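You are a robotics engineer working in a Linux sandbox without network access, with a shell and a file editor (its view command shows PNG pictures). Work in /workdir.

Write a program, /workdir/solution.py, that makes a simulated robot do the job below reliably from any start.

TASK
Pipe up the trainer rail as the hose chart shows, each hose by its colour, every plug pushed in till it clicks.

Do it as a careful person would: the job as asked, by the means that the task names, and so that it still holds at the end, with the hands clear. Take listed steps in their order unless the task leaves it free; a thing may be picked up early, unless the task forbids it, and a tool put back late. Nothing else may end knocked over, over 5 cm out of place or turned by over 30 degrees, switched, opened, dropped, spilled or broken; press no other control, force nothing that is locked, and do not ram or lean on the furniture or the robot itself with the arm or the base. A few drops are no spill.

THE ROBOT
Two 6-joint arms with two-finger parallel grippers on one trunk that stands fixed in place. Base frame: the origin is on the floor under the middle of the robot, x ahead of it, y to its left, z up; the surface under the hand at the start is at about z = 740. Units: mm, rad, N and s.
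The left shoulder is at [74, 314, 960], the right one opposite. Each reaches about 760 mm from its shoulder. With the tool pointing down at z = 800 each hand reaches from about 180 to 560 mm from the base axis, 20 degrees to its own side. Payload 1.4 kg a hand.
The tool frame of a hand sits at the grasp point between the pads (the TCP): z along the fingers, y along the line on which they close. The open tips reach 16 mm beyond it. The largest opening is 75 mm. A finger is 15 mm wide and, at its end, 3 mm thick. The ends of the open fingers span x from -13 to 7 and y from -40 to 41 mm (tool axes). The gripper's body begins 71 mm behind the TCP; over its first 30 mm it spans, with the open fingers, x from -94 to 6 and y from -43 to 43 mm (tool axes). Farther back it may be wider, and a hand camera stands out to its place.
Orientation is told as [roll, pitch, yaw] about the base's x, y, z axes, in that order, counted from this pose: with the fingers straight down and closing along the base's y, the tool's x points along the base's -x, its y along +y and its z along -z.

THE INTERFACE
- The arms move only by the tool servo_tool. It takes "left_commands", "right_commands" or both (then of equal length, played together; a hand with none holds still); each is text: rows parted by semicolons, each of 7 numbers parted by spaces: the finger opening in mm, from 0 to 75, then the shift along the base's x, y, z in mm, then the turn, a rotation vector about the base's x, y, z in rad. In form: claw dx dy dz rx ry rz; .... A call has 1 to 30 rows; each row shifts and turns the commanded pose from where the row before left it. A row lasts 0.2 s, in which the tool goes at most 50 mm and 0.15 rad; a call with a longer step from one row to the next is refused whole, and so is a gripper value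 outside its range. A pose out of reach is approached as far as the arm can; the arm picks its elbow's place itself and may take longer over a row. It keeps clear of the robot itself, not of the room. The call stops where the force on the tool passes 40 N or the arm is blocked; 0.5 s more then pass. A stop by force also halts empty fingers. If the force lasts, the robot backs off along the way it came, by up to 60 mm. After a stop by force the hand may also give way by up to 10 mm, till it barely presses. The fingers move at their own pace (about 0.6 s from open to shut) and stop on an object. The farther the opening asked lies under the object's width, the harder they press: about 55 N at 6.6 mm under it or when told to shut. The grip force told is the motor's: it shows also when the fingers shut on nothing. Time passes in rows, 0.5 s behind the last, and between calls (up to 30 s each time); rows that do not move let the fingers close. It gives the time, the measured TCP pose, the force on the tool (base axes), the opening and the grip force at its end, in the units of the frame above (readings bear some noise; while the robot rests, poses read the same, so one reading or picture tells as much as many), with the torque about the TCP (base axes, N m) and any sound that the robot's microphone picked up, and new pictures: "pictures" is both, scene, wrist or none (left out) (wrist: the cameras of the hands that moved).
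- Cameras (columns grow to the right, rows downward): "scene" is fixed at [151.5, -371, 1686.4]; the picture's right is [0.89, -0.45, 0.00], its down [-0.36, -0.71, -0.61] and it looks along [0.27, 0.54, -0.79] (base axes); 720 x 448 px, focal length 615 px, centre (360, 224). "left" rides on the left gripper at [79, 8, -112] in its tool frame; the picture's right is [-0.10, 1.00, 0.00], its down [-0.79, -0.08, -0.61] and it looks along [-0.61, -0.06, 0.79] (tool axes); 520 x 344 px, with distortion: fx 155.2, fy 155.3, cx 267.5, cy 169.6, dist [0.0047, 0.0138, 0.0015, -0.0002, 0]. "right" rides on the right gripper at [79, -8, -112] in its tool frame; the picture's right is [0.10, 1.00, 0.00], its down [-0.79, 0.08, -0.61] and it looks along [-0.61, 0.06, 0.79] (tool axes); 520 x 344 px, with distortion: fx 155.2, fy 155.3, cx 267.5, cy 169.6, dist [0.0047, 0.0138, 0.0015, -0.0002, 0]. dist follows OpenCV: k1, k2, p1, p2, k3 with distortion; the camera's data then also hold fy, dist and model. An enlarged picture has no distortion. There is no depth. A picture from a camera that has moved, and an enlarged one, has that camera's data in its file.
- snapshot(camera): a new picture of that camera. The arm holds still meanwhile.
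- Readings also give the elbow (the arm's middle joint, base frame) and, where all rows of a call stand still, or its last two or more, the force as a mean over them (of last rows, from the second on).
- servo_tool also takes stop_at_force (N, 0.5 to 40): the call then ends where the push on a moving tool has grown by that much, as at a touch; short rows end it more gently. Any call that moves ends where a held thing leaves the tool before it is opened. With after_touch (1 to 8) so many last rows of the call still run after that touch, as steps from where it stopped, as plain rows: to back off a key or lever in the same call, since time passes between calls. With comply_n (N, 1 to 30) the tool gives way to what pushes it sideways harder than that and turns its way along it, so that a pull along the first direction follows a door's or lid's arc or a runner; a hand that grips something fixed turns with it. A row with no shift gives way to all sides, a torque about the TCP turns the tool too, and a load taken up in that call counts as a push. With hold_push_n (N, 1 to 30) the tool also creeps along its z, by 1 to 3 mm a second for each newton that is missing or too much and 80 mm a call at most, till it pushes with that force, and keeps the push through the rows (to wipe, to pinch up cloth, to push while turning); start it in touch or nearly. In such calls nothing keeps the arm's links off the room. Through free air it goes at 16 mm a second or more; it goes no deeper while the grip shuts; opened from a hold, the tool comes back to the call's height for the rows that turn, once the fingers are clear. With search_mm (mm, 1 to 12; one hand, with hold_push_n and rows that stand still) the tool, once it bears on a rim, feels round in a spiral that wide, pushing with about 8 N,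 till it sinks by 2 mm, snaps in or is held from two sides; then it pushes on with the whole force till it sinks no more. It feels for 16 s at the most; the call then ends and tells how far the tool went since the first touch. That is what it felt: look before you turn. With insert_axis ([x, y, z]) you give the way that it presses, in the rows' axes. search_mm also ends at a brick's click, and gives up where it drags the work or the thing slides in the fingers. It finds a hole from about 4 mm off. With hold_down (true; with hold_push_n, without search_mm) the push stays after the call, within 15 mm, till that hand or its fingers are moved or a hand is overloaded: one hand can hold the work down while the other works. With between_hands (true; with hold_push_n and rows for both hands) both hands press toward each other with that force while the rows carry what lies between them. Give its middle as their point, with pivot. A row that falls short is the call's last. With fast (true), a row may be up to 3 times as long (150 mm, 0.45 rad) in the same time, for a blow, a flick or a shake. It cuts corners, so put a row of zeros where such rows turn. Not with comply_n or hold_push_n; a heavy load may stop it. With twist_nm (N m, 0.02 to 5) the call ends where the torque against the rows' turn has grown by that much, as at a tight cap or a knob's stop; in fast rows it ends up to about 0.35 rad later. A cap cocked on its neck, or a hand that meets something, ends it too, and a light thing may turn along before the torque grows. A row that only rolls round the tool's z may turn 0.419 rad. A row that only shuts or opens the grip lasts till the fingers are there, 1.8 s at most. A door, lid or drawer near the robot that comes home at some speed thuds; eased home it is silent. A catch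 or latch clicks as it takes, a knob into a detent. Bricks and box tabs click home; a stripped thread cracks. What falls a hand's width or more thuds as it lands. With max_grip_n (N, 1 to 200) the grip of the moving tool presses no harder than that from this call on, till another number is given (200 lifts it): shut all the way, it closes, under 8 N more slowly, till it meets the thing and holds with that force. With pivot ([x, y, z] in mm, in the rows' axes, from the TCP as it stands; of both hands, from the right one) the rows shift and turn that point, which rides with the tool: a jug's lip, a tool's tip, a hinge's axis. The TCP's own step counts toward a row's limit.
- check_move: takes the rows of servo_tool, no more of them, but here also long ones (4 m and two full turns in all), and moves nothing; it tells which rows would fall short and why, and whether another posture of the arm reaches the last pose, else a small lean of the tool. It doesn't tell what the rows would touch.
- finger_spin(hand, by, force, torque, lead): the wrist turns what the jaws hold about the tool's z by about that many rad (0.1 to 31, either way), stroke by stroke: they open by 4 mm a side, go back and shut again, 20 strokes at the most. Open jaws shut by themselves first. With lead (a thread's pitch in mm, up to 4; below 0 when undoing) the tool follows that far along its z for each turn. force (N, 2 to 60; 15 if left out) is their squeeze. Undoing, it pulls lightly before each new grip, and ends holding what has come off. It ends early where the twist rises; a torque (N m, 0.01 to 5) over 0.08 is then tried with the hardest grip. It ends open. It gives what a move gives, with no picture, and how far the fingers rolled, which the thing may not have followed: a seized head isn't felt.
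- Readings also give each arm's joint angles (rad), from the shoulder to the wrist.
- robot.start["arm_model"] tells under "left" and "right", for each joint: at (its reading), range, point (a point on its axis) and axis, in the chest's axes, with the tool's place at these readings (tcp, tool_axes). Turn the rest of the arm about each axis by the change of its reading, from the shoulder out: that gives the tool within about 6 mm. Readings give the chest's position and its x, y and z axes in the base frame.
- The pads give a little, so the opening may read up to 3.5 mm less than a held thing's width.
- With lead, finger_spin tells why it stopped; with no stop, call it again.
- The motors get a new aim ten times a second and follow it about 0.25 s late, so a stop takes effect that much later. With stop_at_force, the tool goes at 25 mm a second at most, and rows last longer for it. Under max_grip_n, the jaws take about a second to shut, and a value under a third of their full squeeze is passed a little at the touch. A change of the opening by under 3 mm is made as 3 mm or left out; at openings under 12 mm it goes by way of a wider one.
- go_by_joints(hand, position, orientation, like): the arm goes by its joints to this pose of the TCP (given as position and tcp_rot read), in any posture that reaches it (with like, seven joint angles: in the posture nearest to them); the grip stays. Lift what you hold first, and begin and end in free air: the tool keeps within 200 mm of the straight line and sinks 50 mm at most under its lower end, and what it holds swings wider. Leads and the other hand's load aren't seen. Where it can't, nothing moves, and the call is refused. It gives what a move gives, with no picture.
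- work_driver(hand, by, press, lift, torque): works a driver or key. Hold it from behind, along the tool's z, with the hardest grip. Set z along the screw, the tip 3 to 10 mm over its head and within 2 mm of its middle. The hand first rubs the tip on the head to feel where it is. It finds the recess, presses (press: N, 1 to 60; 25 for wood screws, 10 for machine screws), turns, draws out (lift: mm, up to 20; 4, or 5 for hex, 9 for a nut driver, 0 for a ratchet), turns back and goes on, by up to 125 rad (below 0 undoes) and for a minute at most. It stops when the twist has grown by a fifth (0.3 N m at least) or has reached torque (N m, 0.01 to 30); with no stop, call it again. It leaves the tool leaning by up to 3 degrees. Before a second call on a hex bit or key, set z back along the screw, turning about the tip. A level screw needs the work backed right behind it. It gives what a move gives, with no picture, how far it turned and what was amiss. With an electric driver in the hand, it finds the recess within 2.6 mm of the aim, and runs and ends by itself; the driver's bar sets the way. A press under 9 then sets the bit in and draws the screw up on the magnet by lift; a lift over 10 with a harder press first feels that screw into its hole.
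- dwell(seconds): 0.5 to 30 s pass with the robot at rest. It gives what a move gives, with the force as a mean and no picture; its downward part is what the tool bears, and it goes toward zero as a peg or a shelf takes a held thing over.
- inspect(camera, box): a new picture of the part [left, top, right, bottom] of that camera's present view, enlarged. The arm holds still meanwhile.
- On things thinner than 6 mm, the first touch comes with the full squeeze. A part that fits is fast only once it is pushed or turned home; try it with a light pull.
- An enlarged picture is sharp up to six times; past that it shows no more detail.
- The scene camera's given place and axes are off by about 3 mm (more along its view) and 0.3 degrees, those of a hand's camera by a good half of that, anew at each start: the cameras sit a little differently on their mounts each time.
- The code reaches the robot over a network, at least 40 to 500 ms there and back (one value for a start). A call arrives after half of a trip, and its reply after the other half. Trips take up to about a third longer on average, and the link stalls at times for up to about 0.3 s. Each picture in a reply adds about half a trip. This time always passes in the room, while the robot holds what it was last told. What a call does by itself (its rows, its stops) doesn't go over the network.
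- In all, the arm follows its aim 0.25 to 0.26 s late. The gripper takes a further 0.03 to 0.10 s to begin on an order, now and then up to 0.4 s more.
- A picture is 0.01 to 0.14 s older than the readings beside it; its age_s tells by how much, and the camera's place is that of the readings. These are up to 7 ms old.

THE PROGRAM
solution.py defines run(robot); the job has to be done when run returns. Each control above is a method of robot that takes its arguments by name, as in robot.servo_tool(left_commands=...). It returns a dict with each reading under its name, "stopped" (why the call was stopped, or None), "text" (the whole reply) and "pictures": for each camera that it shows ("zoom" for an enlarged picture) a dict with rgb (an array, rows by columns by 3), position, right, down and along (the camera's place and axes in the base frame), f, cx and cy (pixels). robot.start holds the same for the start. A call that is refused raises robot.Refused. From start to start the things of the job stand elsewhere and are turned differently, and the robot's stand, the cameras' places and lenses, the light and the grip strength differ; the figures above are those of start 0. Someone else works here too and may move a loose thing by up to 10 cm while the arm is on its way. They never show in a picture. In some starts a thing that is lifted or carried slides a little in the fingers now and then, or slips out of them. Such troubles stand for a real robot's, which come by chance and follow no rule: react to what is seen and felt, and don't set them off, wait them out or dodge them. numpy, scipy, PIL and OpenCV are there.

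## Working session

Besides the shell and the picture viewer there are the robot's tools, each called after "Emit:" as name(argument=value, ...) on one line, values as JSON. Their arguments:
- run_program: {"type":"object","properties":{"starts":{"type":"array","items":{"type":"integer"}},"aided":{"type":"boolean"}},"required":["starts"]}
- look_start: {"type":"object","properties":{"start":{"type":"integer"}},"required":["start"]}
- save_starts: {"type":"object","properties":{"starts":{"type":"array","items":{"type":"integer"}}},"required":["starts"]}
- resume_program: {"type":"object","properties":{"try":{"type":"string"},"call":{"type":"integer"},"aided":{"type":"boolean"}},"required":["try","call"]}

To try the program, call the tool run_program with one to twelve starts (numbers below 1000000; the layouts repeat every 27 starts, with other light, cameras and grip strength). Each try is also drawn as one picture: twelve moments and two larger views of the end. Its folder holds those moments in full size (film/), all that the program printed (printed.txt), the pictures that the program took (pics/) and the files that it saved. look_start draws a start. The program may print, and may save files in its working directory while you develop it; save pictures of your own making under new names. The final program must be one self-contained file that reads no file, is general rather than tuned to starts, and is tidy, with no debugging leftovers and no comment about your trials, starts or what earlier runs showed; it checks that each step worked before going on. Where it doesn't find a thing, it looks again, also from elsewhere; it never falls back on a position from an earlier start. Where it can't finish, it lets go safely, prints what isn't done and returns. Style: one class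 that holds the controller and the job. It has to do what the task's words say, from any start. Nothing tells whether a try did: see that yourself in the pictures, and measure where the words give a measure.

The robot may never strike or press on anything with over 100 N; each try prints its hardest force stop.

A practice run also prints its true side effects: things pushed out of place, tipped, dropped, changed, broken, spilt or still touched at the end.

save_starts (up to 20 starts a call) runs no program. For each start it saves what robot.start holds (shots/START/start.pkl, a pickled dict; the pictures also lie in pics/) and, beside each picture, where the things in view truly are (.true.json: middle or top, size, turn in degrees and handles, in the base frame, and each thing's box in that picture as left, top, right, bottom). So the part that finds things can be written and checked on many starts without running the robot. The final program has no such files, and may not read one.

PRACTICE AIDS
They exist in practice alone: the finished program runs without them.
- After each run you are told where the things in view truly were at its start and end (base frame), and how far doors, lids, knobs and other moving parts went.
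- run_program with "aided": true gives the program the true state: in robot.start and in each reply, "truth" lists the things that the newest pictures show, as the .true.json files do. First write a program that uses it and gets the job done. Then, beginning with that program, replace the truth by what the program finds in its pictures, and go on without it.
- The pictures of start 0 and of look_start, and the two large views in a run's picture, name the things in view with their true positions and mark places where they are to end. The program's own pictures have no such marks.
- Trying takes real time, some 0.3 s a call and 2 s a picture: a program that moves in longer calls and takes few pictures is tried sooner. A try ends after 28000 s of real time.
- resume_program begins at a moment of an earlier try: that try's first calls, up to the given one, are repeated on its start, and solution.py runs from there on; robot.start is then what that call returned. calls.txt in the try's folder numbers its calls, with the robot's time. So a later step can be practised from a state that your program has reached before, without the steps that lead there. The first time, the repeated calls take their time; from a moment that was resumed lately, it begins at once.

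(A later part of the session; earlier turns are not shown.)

View /workdir/dev/sheet0.png

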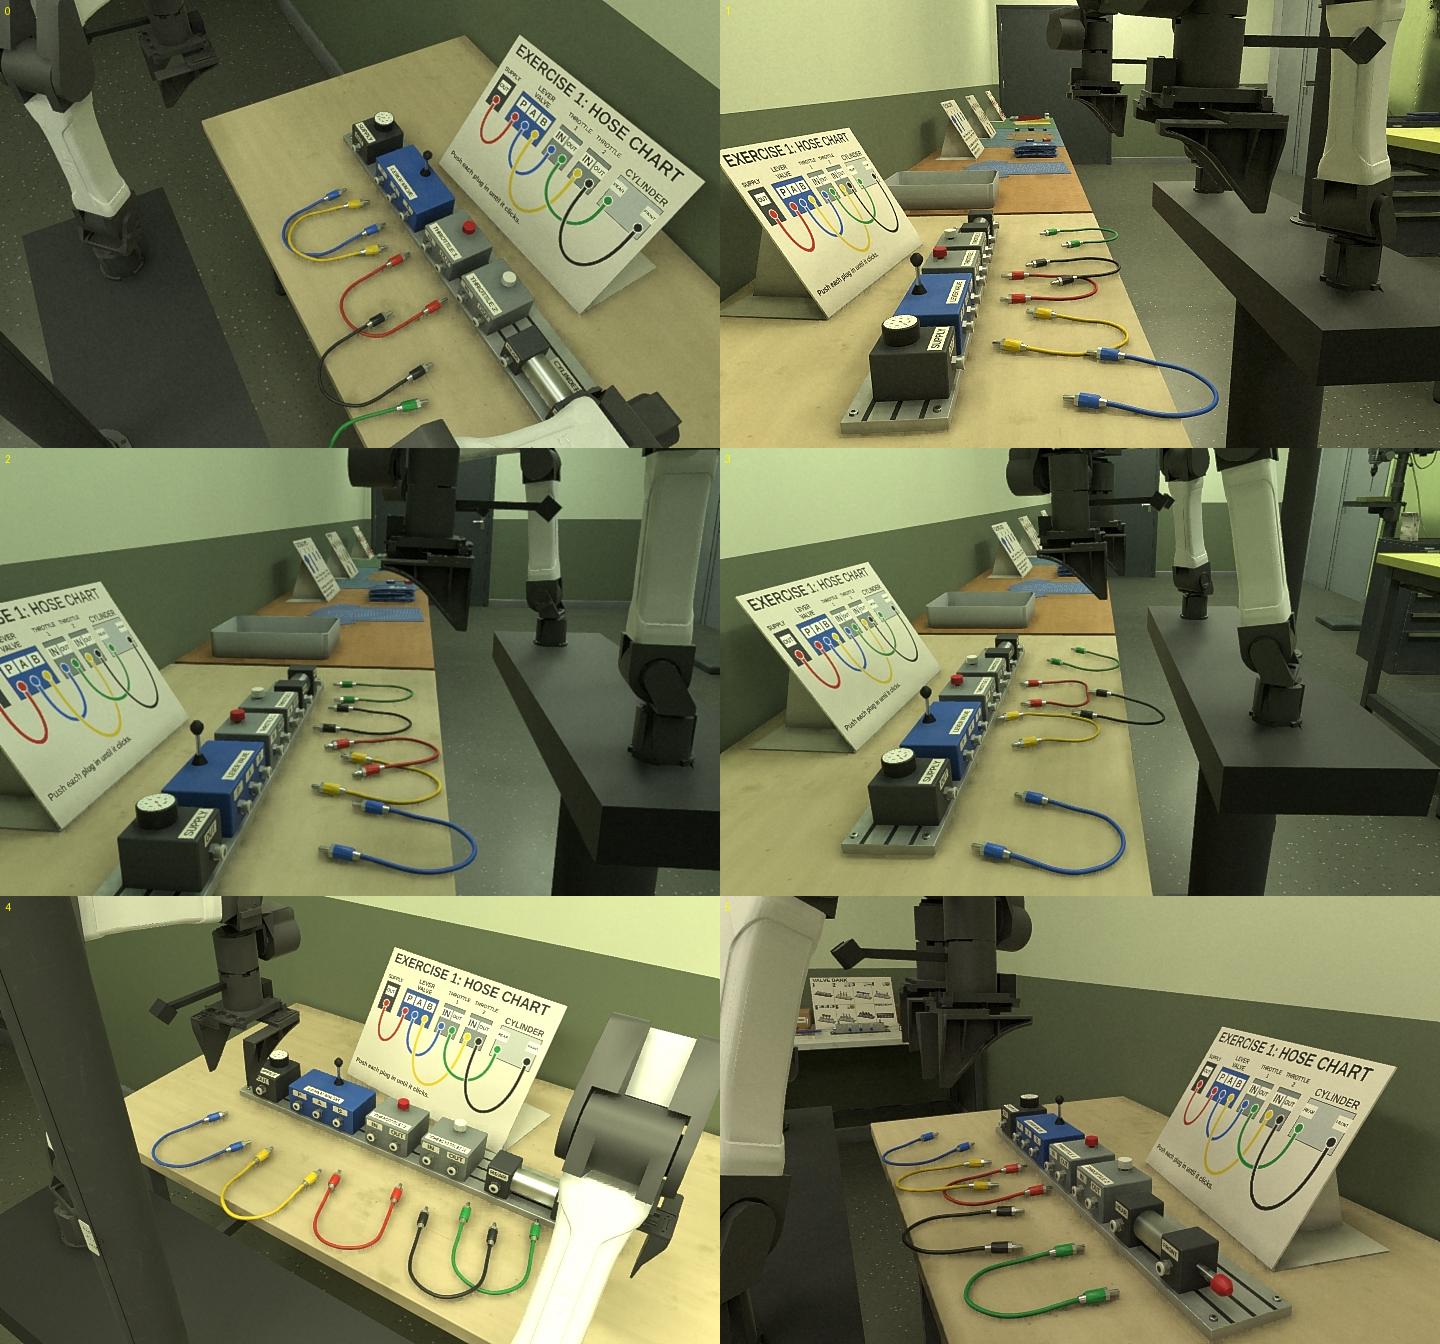

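View /workdir/dev/sheet1.png

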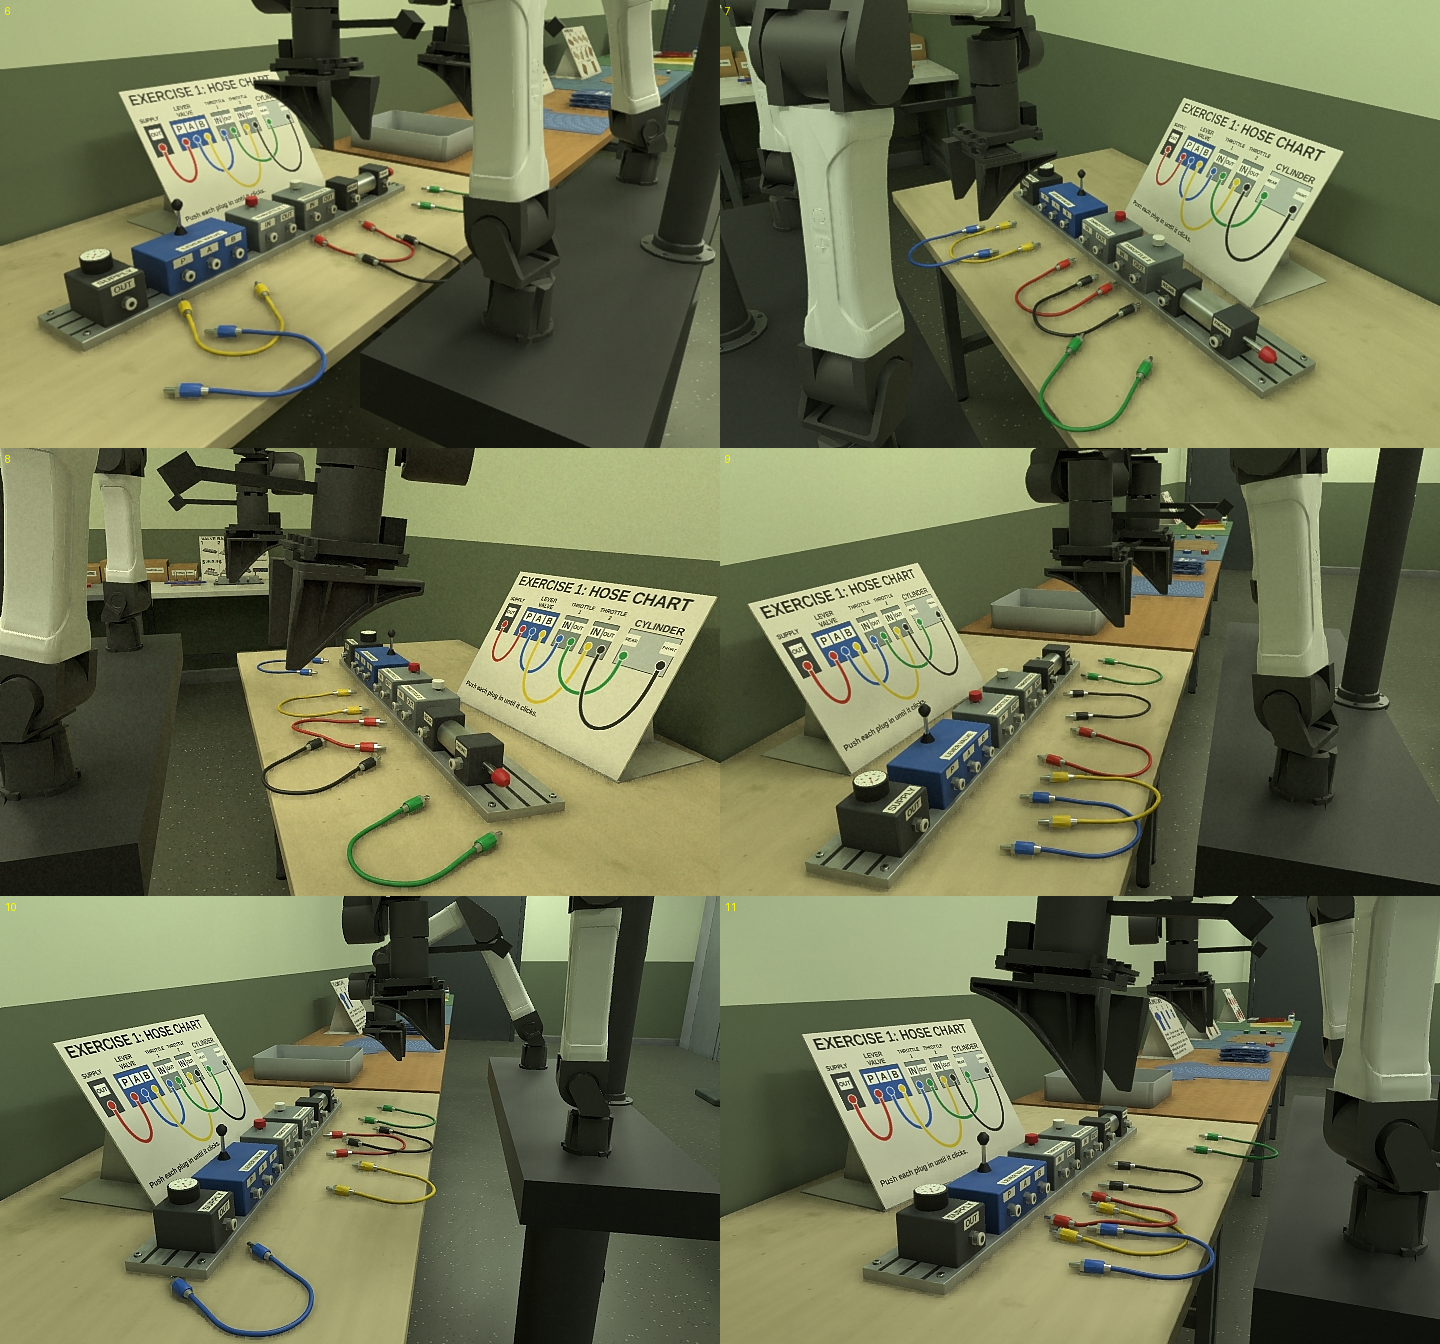

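View /workdir/dev/sheet2.png

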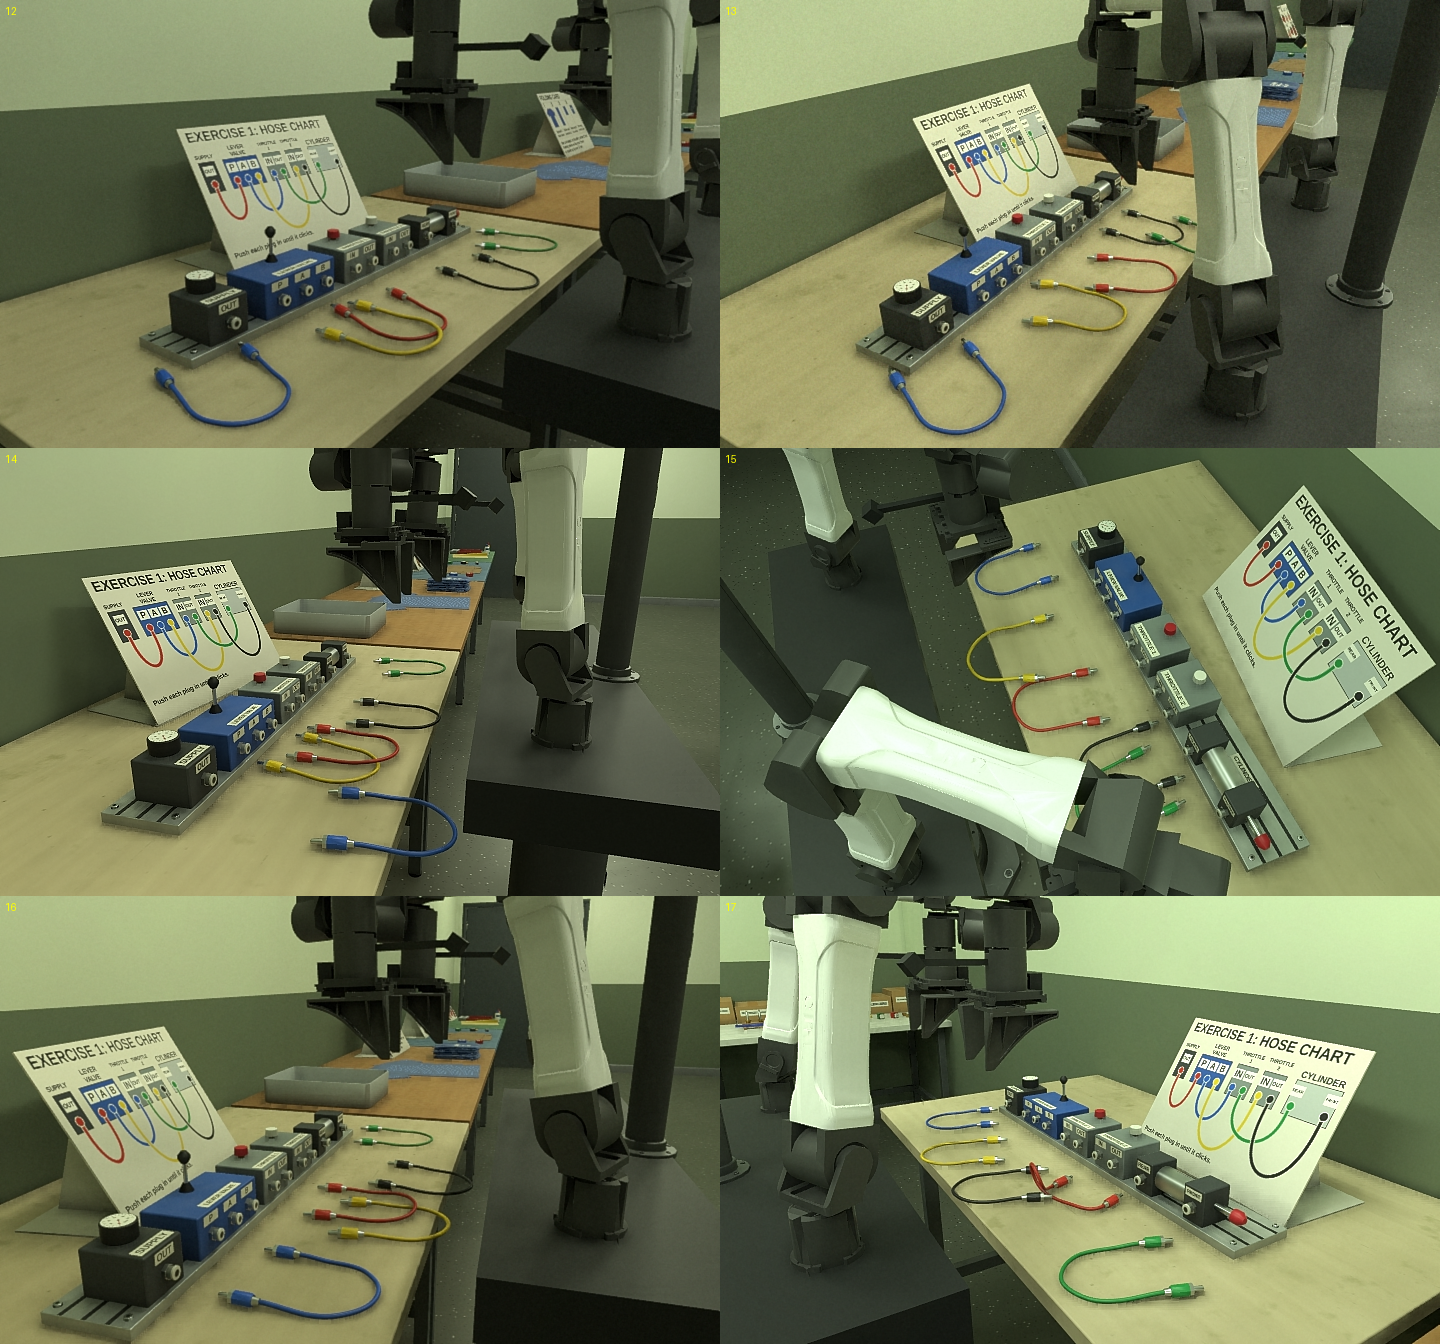

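View /workdir/dev/sheet3.png

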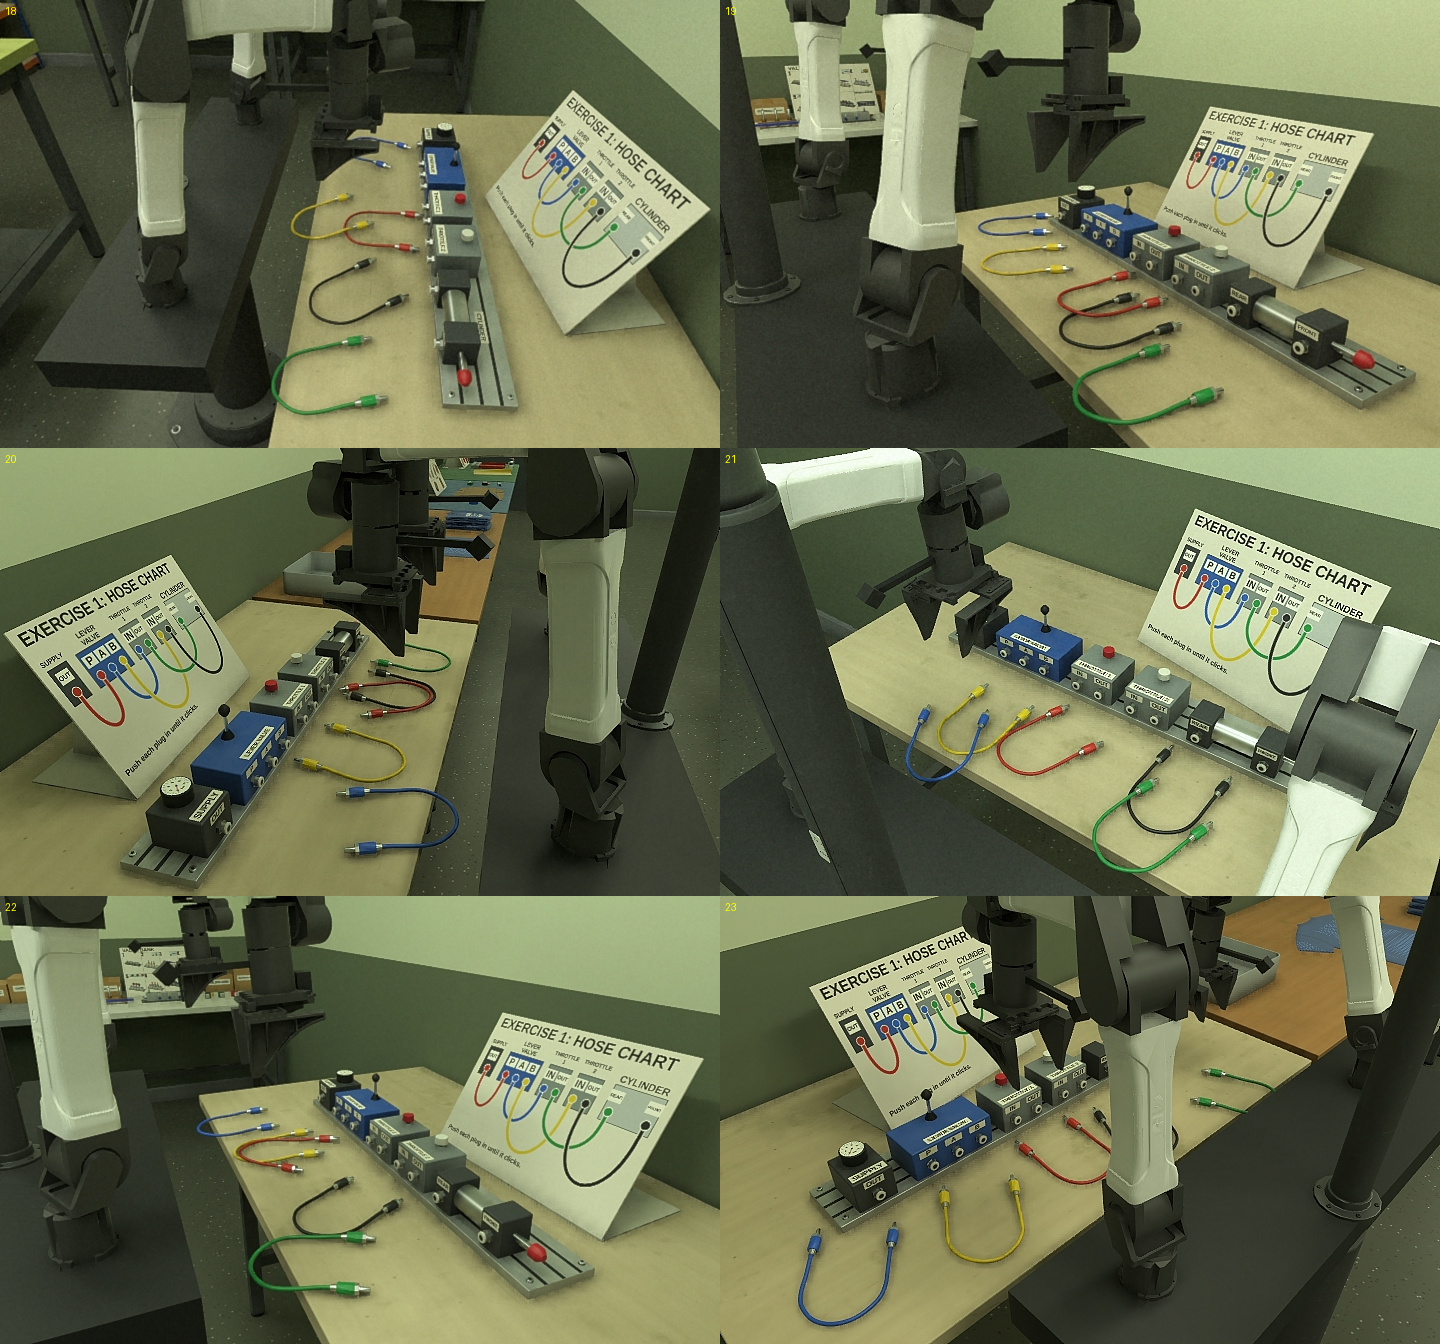

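View /workdir/dev/sheet4.png

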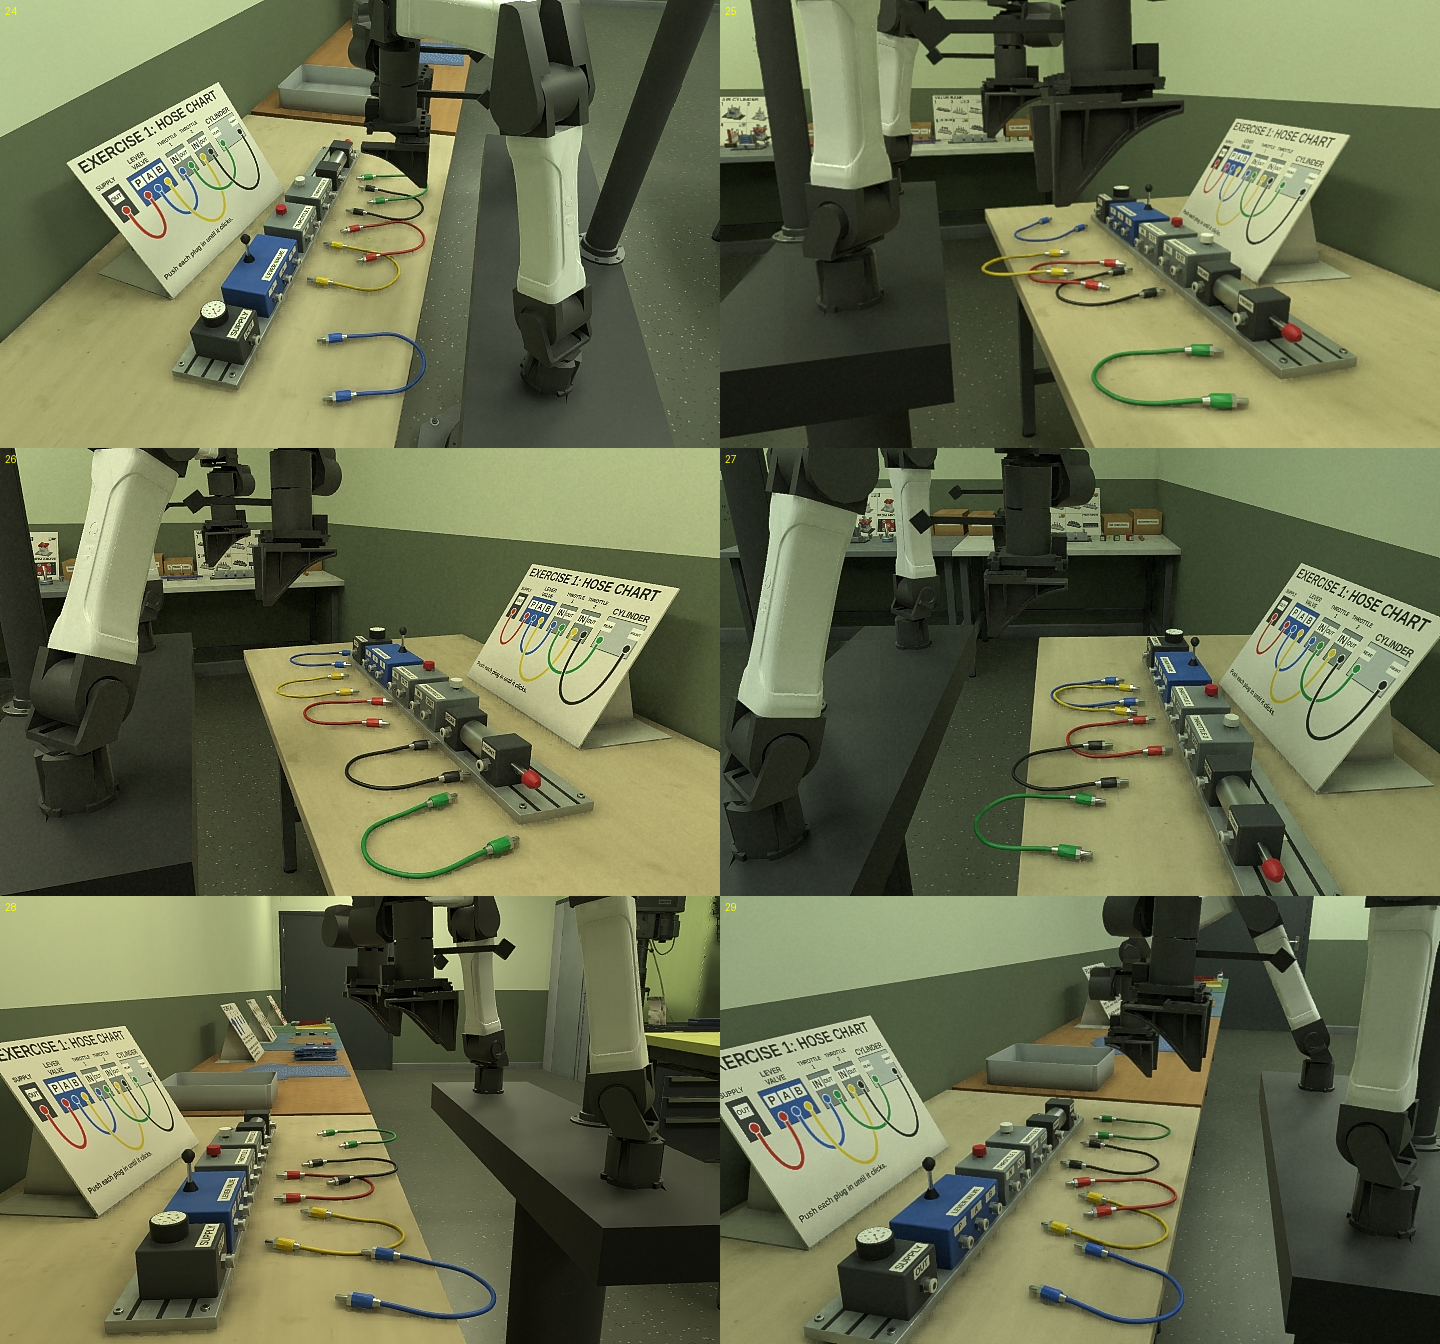

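```bash
cd /workdir; cat > solution.py <<'EOF'
import numpy as np, pickle, os, time
from scipy.spatial.transform import Rotation as Rot
R0=np.diag([-1.,1,-1])
def rot(rpy): return Rot.from_euler('xyz',rpy).as_matrix()
def run(robot):
    print(os.getcwd(), os.listdir('.'), os.path.exists('/workdir/dev'))
    log=[]
    last=[robot.start]
    def rec(tag,r):
        log.append((tag,r)); 
        if 'left_position' in r: last[0]=r
        print(tag, r['text'][:900].replace('\n',' | '))
        return r
    def move(hand,p,rpy,claw=75,pics='none'):
        r=last[0]
        d=np.array(p,float)-np.array(r[hand+'_position'])
        w=Rot.from_matrix(rot(rpy)@rot(r[hand+'_tcp_rot']).T).as_rotvec()
        n=int(max(np.linalg.norm(d)/40,np.linalg.norm(w)/0.12))+1
        rows=';'.join(' '.join('%.4f'%v for v in [claw,*(d/n),*(w/n)]) for i in range(n))
        return rec('move %s %s %s'%(hand,p,rpy),robot.servo_tool(**{hand+'_commands':rows},pictures=pics))
    move('right',[300,-450,1000],[0,0,0])
    move('left',[300,450,1000],[0,0,0],pics='both')
    for b in ([230,140,350,215],[290,170,410,245],[360,200,480,275],[460,235,580,310],[540,260,660,335],[360,40,580,230],[190,200,310,275]):
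        r=rec('zoom',robot.inspect(camera='scene',box=b)); print({k:(v.shape if k=='rgb' else v) for k,v in r['pictures']['zoom'].items()})
    move('left',[400,250,880],[0,-0.3,0],pics='wrist')
    rec('zero',robot.servo_tool(left_commands='75 0 0 0 0 0 0'))
    rec('zero',robot.servo_tool(left_commands='75 0 0 0 0 0 0'))
    for i in range(4): rec('up1',robot.servo_tool(left_commands='75 0 0 1 0 0 0'))
    for i in range(4): rec('y1',robot.servo_tool(left_commands='75 0 1 0 0 0 0'))
    move('left',[450,250,810],[0,-0.4,0],pics='both')
    r=rec('zoom',robot.inspect(camera='left',box=[180,90,350,210])); print({k:(v.shape if k=='rgb' else v) for k,v in r['pictures']['zoom'].items()})
    r=rec('zoom',robot.inspect(camera='left',box=[220,110,300,190])); print({k:(v.shape if k=='rgb' else v) for k,v in r['pictures']['zoom'].items()})
    pickle.dump(log,open('log.pkl','wb'))
EOF
python3 -c "
import json
for t in json.load(open('shots/4/pics/000_scene.true.json'))['things']: print(t['name'],t['centre'],t.get('yaw'))"
```

```text
red hose [364.0, 77.0, 744.0] None
red hose plug [440.0, 159.0, 748.0] -74.0
red hose plug [472.0, 47.0, 748.0] -74.0
blue hose [348.0, 461.0, 744.0] None
blue hose plug [458.0, 476.0, 748.0] -113.0
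blue hose plug [412.0, 370.0, 748.0] -113.0
yellow hose [325.0, 254.0, 744.0] None
yellow hose plug [420.0, 312.0, 748.0] -90.0
yellow hose plug [420.0, 196.0, 748.0] -90.0
green hose [419.0, -154.0, 744.0] None
green hose plug [497.0, -74.0, 748.0] -76.0
green hose plug [526.0, -187.0, 748.0] -75.0
black hose [371.0, -103.0, 746.0] None
black hose plug [447.0, -21.0, 748.0] -73.0
black hose plug [478.0, -132.0, 748.0] -74.0
```

Emit:
run_program(starts=[4])

```text
start 4: the program ran to its end; ended at 15 s after 23 calls; force stops 0; side effects: none; picture: runs/003_start4/film.png
truly, at the start (base frame, mm): red hose middle [364.0, 77.0, 744.0]; red hose plug middle [440.0, 159.0, 748.0], turned -74.0 degrees; red hose plug middle [472.0, 47.0, 748.0], turned -74.0 degrees; blue hose middle [348.0, 461.0, 744.0]; blue hose plug middle [458.0, 476.0, 748.0], turned -113.0 degrees; blue hose plug middle [412.0, 370.0, 748.0], turned -113.0 degrees; yellow hose middle [325.0, 254.0, 744.0]; yellow hose plug middle [420.0, 312.0, 748.0], turned -90.0 degrees; yellow hose plug middle [420.0, 196.0, 748.0], turned -90.0 degrees; green hose middle [419.0, -154.0, 744.0]; green hose plug middle [497.0, -74.0, 748.0], turned -76.0 degrees; green hose plug middle [526.0, -187.0, 748.0], turned -75.0 degrees; black hose middle [371.0, -103.0, 746.0]; black hose plug middle [447.0, -21.0, 748.0], turned -73.0 degrees; black hose plug middle [478.0, -132.0, 748.0], turned -74.0 degrees
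truly, at the end (base frame, mm): red hose middle [364.0, 77.0, 744.0]; red hose plug middle [440.0, 159.0, 748.0], turned -74.0 degrees; red hose plug middle [472.0, 47.0, 748.0], turned -74.0 degrees; blue hose middle [348.0, 461.0, 744.0]; blue hose plug middle [458.0, 476.0, 748.0], turned -113.0 degrees; blue hose plug middle [412.0, 370.0, 748.0], turned -113.0 degrees; yellow hose middle [325.0, 254.0, 744.0]; yellow hose plug middle [420.0, 312.0, 748.0], turned -90.0 degrees; yellow hose plug middle [420.0, 196.0, 748.0], turned -90.0 degrees; green hose middle [419.0, -154.0, 744.0]; green hose plug middle [497.0, -74.0, 748.0], turned -76.0 degrees; green hose plug middle [526.0, -187.0, 748.0], turned -75.0 degrees; black hose middle [371.0, -103.0, 746.0]; black hose plug middle [447.0, -21.0, 748.0], turned -73.0 degrees; black hose plug middle [478.0, -132.0, 748.0], turned -74.0 degrees; hose chart middle [812.0, 132.0, 873.0], turned -101.0 degrees
 0.0, 1.532, 1.415, 1.581, -0.482] | right_elbow: [123.9, -333.1, 1219.2] | left joints allow a turn about the tool's z of: [2.269, -1.92] | chest position: [-0.0, -0.2, 960.0] | chest axes: [[1.0, 0.0, 0.0], [0.0, 1.0, 0.0], [0.0, 0.0, 1.0]]
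y1 clock: 13.8 | left_position: [402.0, 252.1, 882.9] | left_tcp_rot: [-0.017, -0.302, 0.0] | left_wrist_force: [0.4, -0.7, -0.2] | left_ft_torque: [-0.02, 0.01, -0.01] | left_finger_gap: 75.0 | left_grasp_force: 0.0 | left_joint angles: [0.134, 0.23, 0.0, 1.951, 0.656, 1.593, 0.127] | left_elbow: [140.0, 288.9, 1217.1] | right_position: [300.3, -451.3, 999.1] | right_tcp_rot: [-0.007, 0.009, -0.002] | right_wrist_force: [0.4, 0.5, 0.6] | right_ft_torque: [-0.04, -0.02, 0.0] | right_finger_gap: 75.0 | right_grasp_force: 0.1 | right_joint angles: [-0.483, 0.197, 0.0, 1.532, 1.415, 1.581, -0.482] | right_elbow: [123.9, -333.1, 1219.2] | left joints allow a turn about the tool's z of: [2.269, -1.92] | chest position: [-0.0, -0.2, 960.0] | chest axes: [[1.0, 0.0, 0.0], [0.0, 1.0, 0.0], [0.0, 0.0, 1.0]]
move left [450, 250, 810] [0, -0.4, 0] clock: 14.9 | left_position: [449.9, 249.1, 811.7] | left_tcp_rot: [0.007, -0.403, -0.005] | left_wrist_force: [-3.2, 0.5, 1.2] | left_ft_torque: [0.0, 0.06, -0.02] | left_finger_gap: 75.0 | left_grasp_force: 0.0 | left_joint angles: [0.141, 0.452, 0.0, 1.983, 0.307, 1.63, 0.126] | left_elbow: [194.0, 280.9, 1198.1] | right_position: [300.3, -451.3, 999.1] | right_tcp_rot: [-0.007, 0.009, -0.002] | right_wrist_force: [0.3, -0.5, -0.5] | right_ft_torque: [0.0, 0.0, -0.03] | right_finger_gap: 75.0 | right_grasp_force: 0.1 | right_joint angles: [-0.483, 0.197, 0.0, 1.532, 1.415, 1.581, -0.482] | right_elbow: [123.9, -333.1, 1219.2] | left joints allow a turn about the tool's z of: [2.269, -1.92] | chest position: [-0.0, -0.2, 960.0] | chest axes: [[1.0, 0.0, 0.0], [0.0, 1.0, 0.0], [0.0, 0.0, 1.0]]
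zoom 2.89 times; it has an f, cx and cy of its own
{'position': array([334.4, 256.9, 884.1]), 'right': array([0.0905, 0.9948, 0.0468]), 'down': array([ 0.4833, -0.0849,  0.8713]), 'along': array([ 0.8707, -0.0562, -0.4885]), 'f': 448.9, 'cx': 266.9, 'cy': 230.1, 'age_s': 0.052, 'rgb': (347, 520, 3)}
zoom 4.33 times; it has an f, cx and cy of its own
{'position': array([334.4, 257.2, 884.2]), 'right': array([0.0898, 0.9949, 0.0464]), 'down': array([ 0.4834, -0.0843,  0.8713]), 'along': array([ 0.8707, -0.0558, -0.4886]), 'f': 672.6, 'cx': 292.5, 'cy': 258.3, 'age_s': 0.022, 'rgb': (347, 520, 3)}
```

```bash
cd /workdir; ls -R runs/003_start4; cat runs/003_start4/calls.txt | cut -c1-150; python3 - <<'EOF'
import re
for l in open('runs/003_start4/printed.txt'):
    parts=l.strip().split(' | ')
    print(' | '.join(p for p in parts if not re.match('(right_|chest|left_el|left_joint|left joints|left_gr|left_fin)',p))[:330])
EOF
```

```text
runs/003_start4:
calls.txt
film
film.png
log.pkl
pics
printed.txt
solution.py

runs/003_start4/film:
00_0s.png
01_0s.png
02_4s.png
03_4s.png
04_4s.png
05_9s.png
06_9s.png
07_15s.png
08_15s.png
09_15s.png
10_15s.png
11_15s.png

runs/003_start4/pics:
000_left.json
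000_left.png
000_right.json
000_right.png
000_scene.json
000_scene.png
002_left.json
002_left.png
002_scene.json
002_scene.png
003_zoom.json
003_zoom.png
004_zoom.json
004_zoom.png
005_zoom.json
005_zoom.png
006_zoom.json
006_zoom.png
007_zoom.json
007_zoom.png
008_zoom.json
008_zoom.png
009_zoom.json
009_zoom.png
010_left.json
010_left.png
022_left.json
022_left.png
022_scene.json
022_scene.png
023_zoom.json
023_zoom.png
024_zoom.json
024_zoom.png
1 1.8 s servo_tool
2 3.5 s servo_tool
3 3.6 s inspect
4 3.7 s inspect
5 3.8 s inspect
6 3.9 s inspect
7 4.0 s inspect
8 4.1 s inspect
9 4.2 s inspect
10 6.1 s servo_tool
11 6.9 s servo_tool
12 7.7 s servo_tool
13 8.4 s servo_tool
14 9.2 s servo_tool
15 10.0 s servo_tool
16 10.8 s servo_tool
17 11.5 s servo_tool
18 12.3 s servo_tool
19 13.0 s servo_tool
20 13.8 s servo_tool
21 14.9 s servo_tool
22 15.1 s inspect
23 15.1 s inspect
/workdir/runs/003_start4 ['.link', 'solution.py', 'printed.txt', 'pics'] True
move right [300, -450, 1000] [0, 0, 0] clock: 1.8 | left_position: [308.0, 247.6, 1016.8] | left_tcp_rot: [0.003, 0.002, 0.002] | left_wrist_force: [0.2, 0.7, -0.5] | left_ft_torque: [0.01, 0.02, 0.02] | right joints allow a turn about the tool's z of: [2.618, -1.571]
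move left [300, 450, 1000] [0, 0, 0] clock: 3.5 | left_position: [298.1, 450.8, 1000.6] | left_tcp_rot: [0.012, 0.006, 0.002] | left_wrist_force: [-2.6, -1.2, -1.7] | left_ft_torque: [0.04, 0.01, 0.04]
zoom 5.97 times; it has an f, cx and cy of its own
{'position': array([-212.6, -333.4, 1472.3]), 'right': array([ 0.5597, -0.8287,  0.    ]), 'down': array([-0.4825, -0.3259, -0.813 ]), 'along': array([ 0.6737,  0.4551, -0.5823]), 'f': 3590.8, 'cx': 778.1, 'cy': 501.8, 'age_s': 0.066, 'rgb': (448, 720, 3)}
zoom 5.97 times; it has an f, cx and cy of its own
{'position': array([-212.6, -333.4, 1472.3]), 'right': array([ 0.5597, -0.8287,  0.    ]), 'down': array([-0.4825, -0.3259, -0.813 ]), 'along': array([ 0.6737,  0.4551, -0.5823]), 'f': 3590.8, 'cx': 419.7, 'cy': 322.6, 'age_s': 0.089, 'rgb': (448, 720, 3)}
zoom 5.97 times; it has an f, cx and cy of its own
{'position': array([-212.6, -333.4, 1472.3]), 'right': array([ 0.5597, -0.8287,  0.    ]), 'down': array([-0.4825, -0.3259, -0.813 ]), 'along': array([ 0.6737,  0.4551, -0.5823]), 'f': 3590.8, 'cx': 1.6, 'cy': 143.4, 'age_s': 0.103, 'rgb': (448, 720, 3)}
zoom 5.97 times; it has an f, cx and cy of its own
{'position': array([-212.6, -333.4, 1472.3]), 'right': array([ 0.5597, -0.8287,  0.    ]), 'down': array([-0.4825, -0.3259, -0.813 ]), 'along': array([ 0.6737,  0.4551, -0.5823]), 'f': 3590.8, 'cx': -595.7, 'cy': -65.7, 'age_s': 0.06, 'rgb': (448, 720, 3)}
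zoom 5.97 times; it has an f, cx and cy of its own
{'position': array([-212.6, -333.4, 1472.3]), 'right': array([ 0.5597, -0.8287,  0.    ]), 'down': array([-0.4825, -0.3259, -0.813 ]), 'along': array([ 0.6737,  0.4551, -0.5823]), 'f': 3590.8, 'cx': -1073.6, 'cy': -215.0, 'age_s': 0.073, 'rgb': (448, 720, 3)}
zoom 2.36 times; it has an f, cx and cy of its own
{'position': array([-212.6, -333.4, 1472.3]), 'right': array([ 0.5597, -0.8287,  0.    ]), 'down': array([-0.4825, -0.3259, -0.813 ]), 'along': array([ 0.6737,  0.4551, -0.5823]), 'f': 1417.4, 'cx': 100.6, 'cy': 433.9, 'age_s': 0.096, 'rgb': (448, 720, 3)}
zoom 5.97 times; it has an f, cx and cy of its own
{'position': array([-212.6, -333.4, 1472.3]), 'right': array([ 0.5597, -0.8287,  0.    ]), 'down': array([-0.4825, -0.3259, -0.813 ]), 'along': array([ 0.6737,  0.4551, -0.5823]), 'f': 3590.8, 'cx': 1017.1, 'cy': 143.4, 'age_s': 0.053, 'rgb': (448, 720, 3)}
move left [400, 250, 880] [0, -0.3, 0] clock: 6.1 | left_position: [401.9, 248.7, 881.0] | left_tcp_rot: [-0.019, -0.309, -0.002] | left_wrist_force: [-1.6, 1.0, 0.2] | left_ft_torque: [-0.03, 0.05, -0.01]
zero clock: 6.9 | left_position: [401.9, 248.8, 881.1] | left_tcp_rot: [-0.021, -0.309, -0.002] | left_wrist_force: [0.4, 1.1, 0.7] | left_mean force: [-0.11, 0.2, 0.21] | left_ft_torque: [0.0, 0.02, -0.01]
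zero clock: 7.7 | left_position: [401.9, 248.8, 881.1] | left_tcp_rot: [-0.021, -0.309, -0.002] | left_wrist_force: [0.2, -0.2, 1.4] | left_mean force: [-0.17, 0.22, 0.4] | left_ft_torque: [0.02, 0.02, 0.01]
up1 clock: 8.4 | left_position: [401.6, 248.6, 881.0] | left_tcp_rot: [-0.021, -0.305, -0.002] | left_wrist_force: [0.1, 1.0, 0.0] | left_ft_torque: [-0.01, 0.0, 0.03]
up1 clock: 9.2 | left_position: [401.5, 249.7, 881.2] | left_tcp_rot: [-0.021, -0.304, 0.001] | left_wrist_force: [-4.0, 0.0, -0.6] | left_ft_torque: [-0.03, -0.02, 0.01]
up1 clock: 10.0 | left_position: [401.7, 248.9, 882.2] | left_tcp_rot: [-0.019, -0.304, -0.002] | left_wrist_force: [-0.4, 1.2, -0.1] | left_ft_torque: [-0.03, 0.02, -0.02]
up1 clock: 10.8 | left_position: [401.5, 248.9, 882.6] | left_tcp_rot: [-0.019, -0.302, 0.0] | left_wrist_force: [-2.5, 0.4, -0.2] | left_ft_torque: [-0.03, -0.03, -0.01]
y1 clock: 11.5 | left_position: [401.5, 248.8, 882.9] | left_tcp_rot: [-0.019, -0.302, 0.0] | left_wrist_force: [-1.2, -0.2, -0.6] | left_ft_torque: [-0.02, -0.02, -0.01]
y1 clock: 12.3 | left_position: [401.6, 249.8, 883.0] | left_tcp_rot: [-0.019, -0.302, 0.0] | left_wrist_force: [-0.6, -0.5, -0.2] | left_ft_torque: [-0.02, 0.0, -0.01]
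y1 clock: 13.0 | left_position: [401.7, 250.2, 883.0] | left_tcp_rot: [-0.019, -0.302, 0.0] | left_wrist_force: [-0.1, -0.2, -0.3] | left_ft_torque: [-0.03, 0.01, -0.02]
y1 clock: 13.8 | left_position: [402.0, 252.1, 882.9] | left_tcp_rot: [-0.017, -0.302, 0.0] | left_wrist_force: [0.4, -0.7, -0.2] | left_ft_torque: [-0.02, 0.01, -0.01]
move left [450, 250, 810] [0, -0.4, 0] clock: 14.9 | left_position: [449.9, 249.1, 811.7] | left_tcp_rot: [0.007, -0.403, -0.005] | left_wrist_force: [-3.2, 0.5, 1.2] | left_ft_torque: [0.0, 0.06, -0.02]
zoom 2.89 times; it has an f, cx and cy of its own
{'position': array([334.4, 256.9, 884.1]), 'right': array([0.0905, 0.9948, 0.0468]), 'down': array([ 0.4833, -0.0849,  0.8713]), 'along': array([ 0.8707, -0.0562, -0.4885]), 'f': 448.9, 'cx': 266.9, 'cy': 230.1, 'age_s': 0.052, 'rgb': (347, 520, 3)}
zoom 4.33 times; it has an f, cx and cy of its own
{'position': array([334.4, 257.2, 884.2]), 'right': array([0.0898, 0.9949, 0.0464]), 'down': array([ 0.4834, -0.0843,  0.8713]), 'along': array([ 0.8707, -0.0558, -0.4886]), 'f': 672.6, 'cx': 292.5, 'cy': 258.3, 'age_s': 0.022, 'rgb': (347, 520, 3)}
```

```bash
cd /workdir; cat > dev/mont.py <<'EOF'
import sys
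from PIL import Image, ImageDraw
def mont(files,out,cols=2,scale=1.0):
    ims=[Image.open(f).convert('RGB') for f in files]
    if scale!=1: ims=[i.resize((int(i.width*scale),int(i.height*scale)),Image.LANCZOS) for i in ims]
    w=max(i.width for i in ims);h=max(i.height for i in ims)
    rows=(len(ims)+cols-1)//cols
    M=Image.new('RGB',(w*cols,h*rows))
    for k,i in enumerate(ims):
        ImageDraw.Draw(i).text((3,3),files[k].split('/')[-1],fill=(255,0,255))
        M.paste(i,((k%cols)*w,(k//cols)*h))
    M.save(out)
if __name__=='__main__':
    mont(sys.argv[4:],sys.argv[1],int(sys.argv[2]),float(sys.argv[3]))
EOF
cd runs/003_start4/pics; python3 /workdir/dev/mont.py /workdir/dev/m.png 2 1 00[3-8]_zoom.png;  python3 /workdir/dev/mont.py /workdir/dev/m2.png 2 1 002_left.png 010_left.png 022_left.png 023_zoom.png 024_zoom.png 022_scene.png
```

```text
(no output)
```

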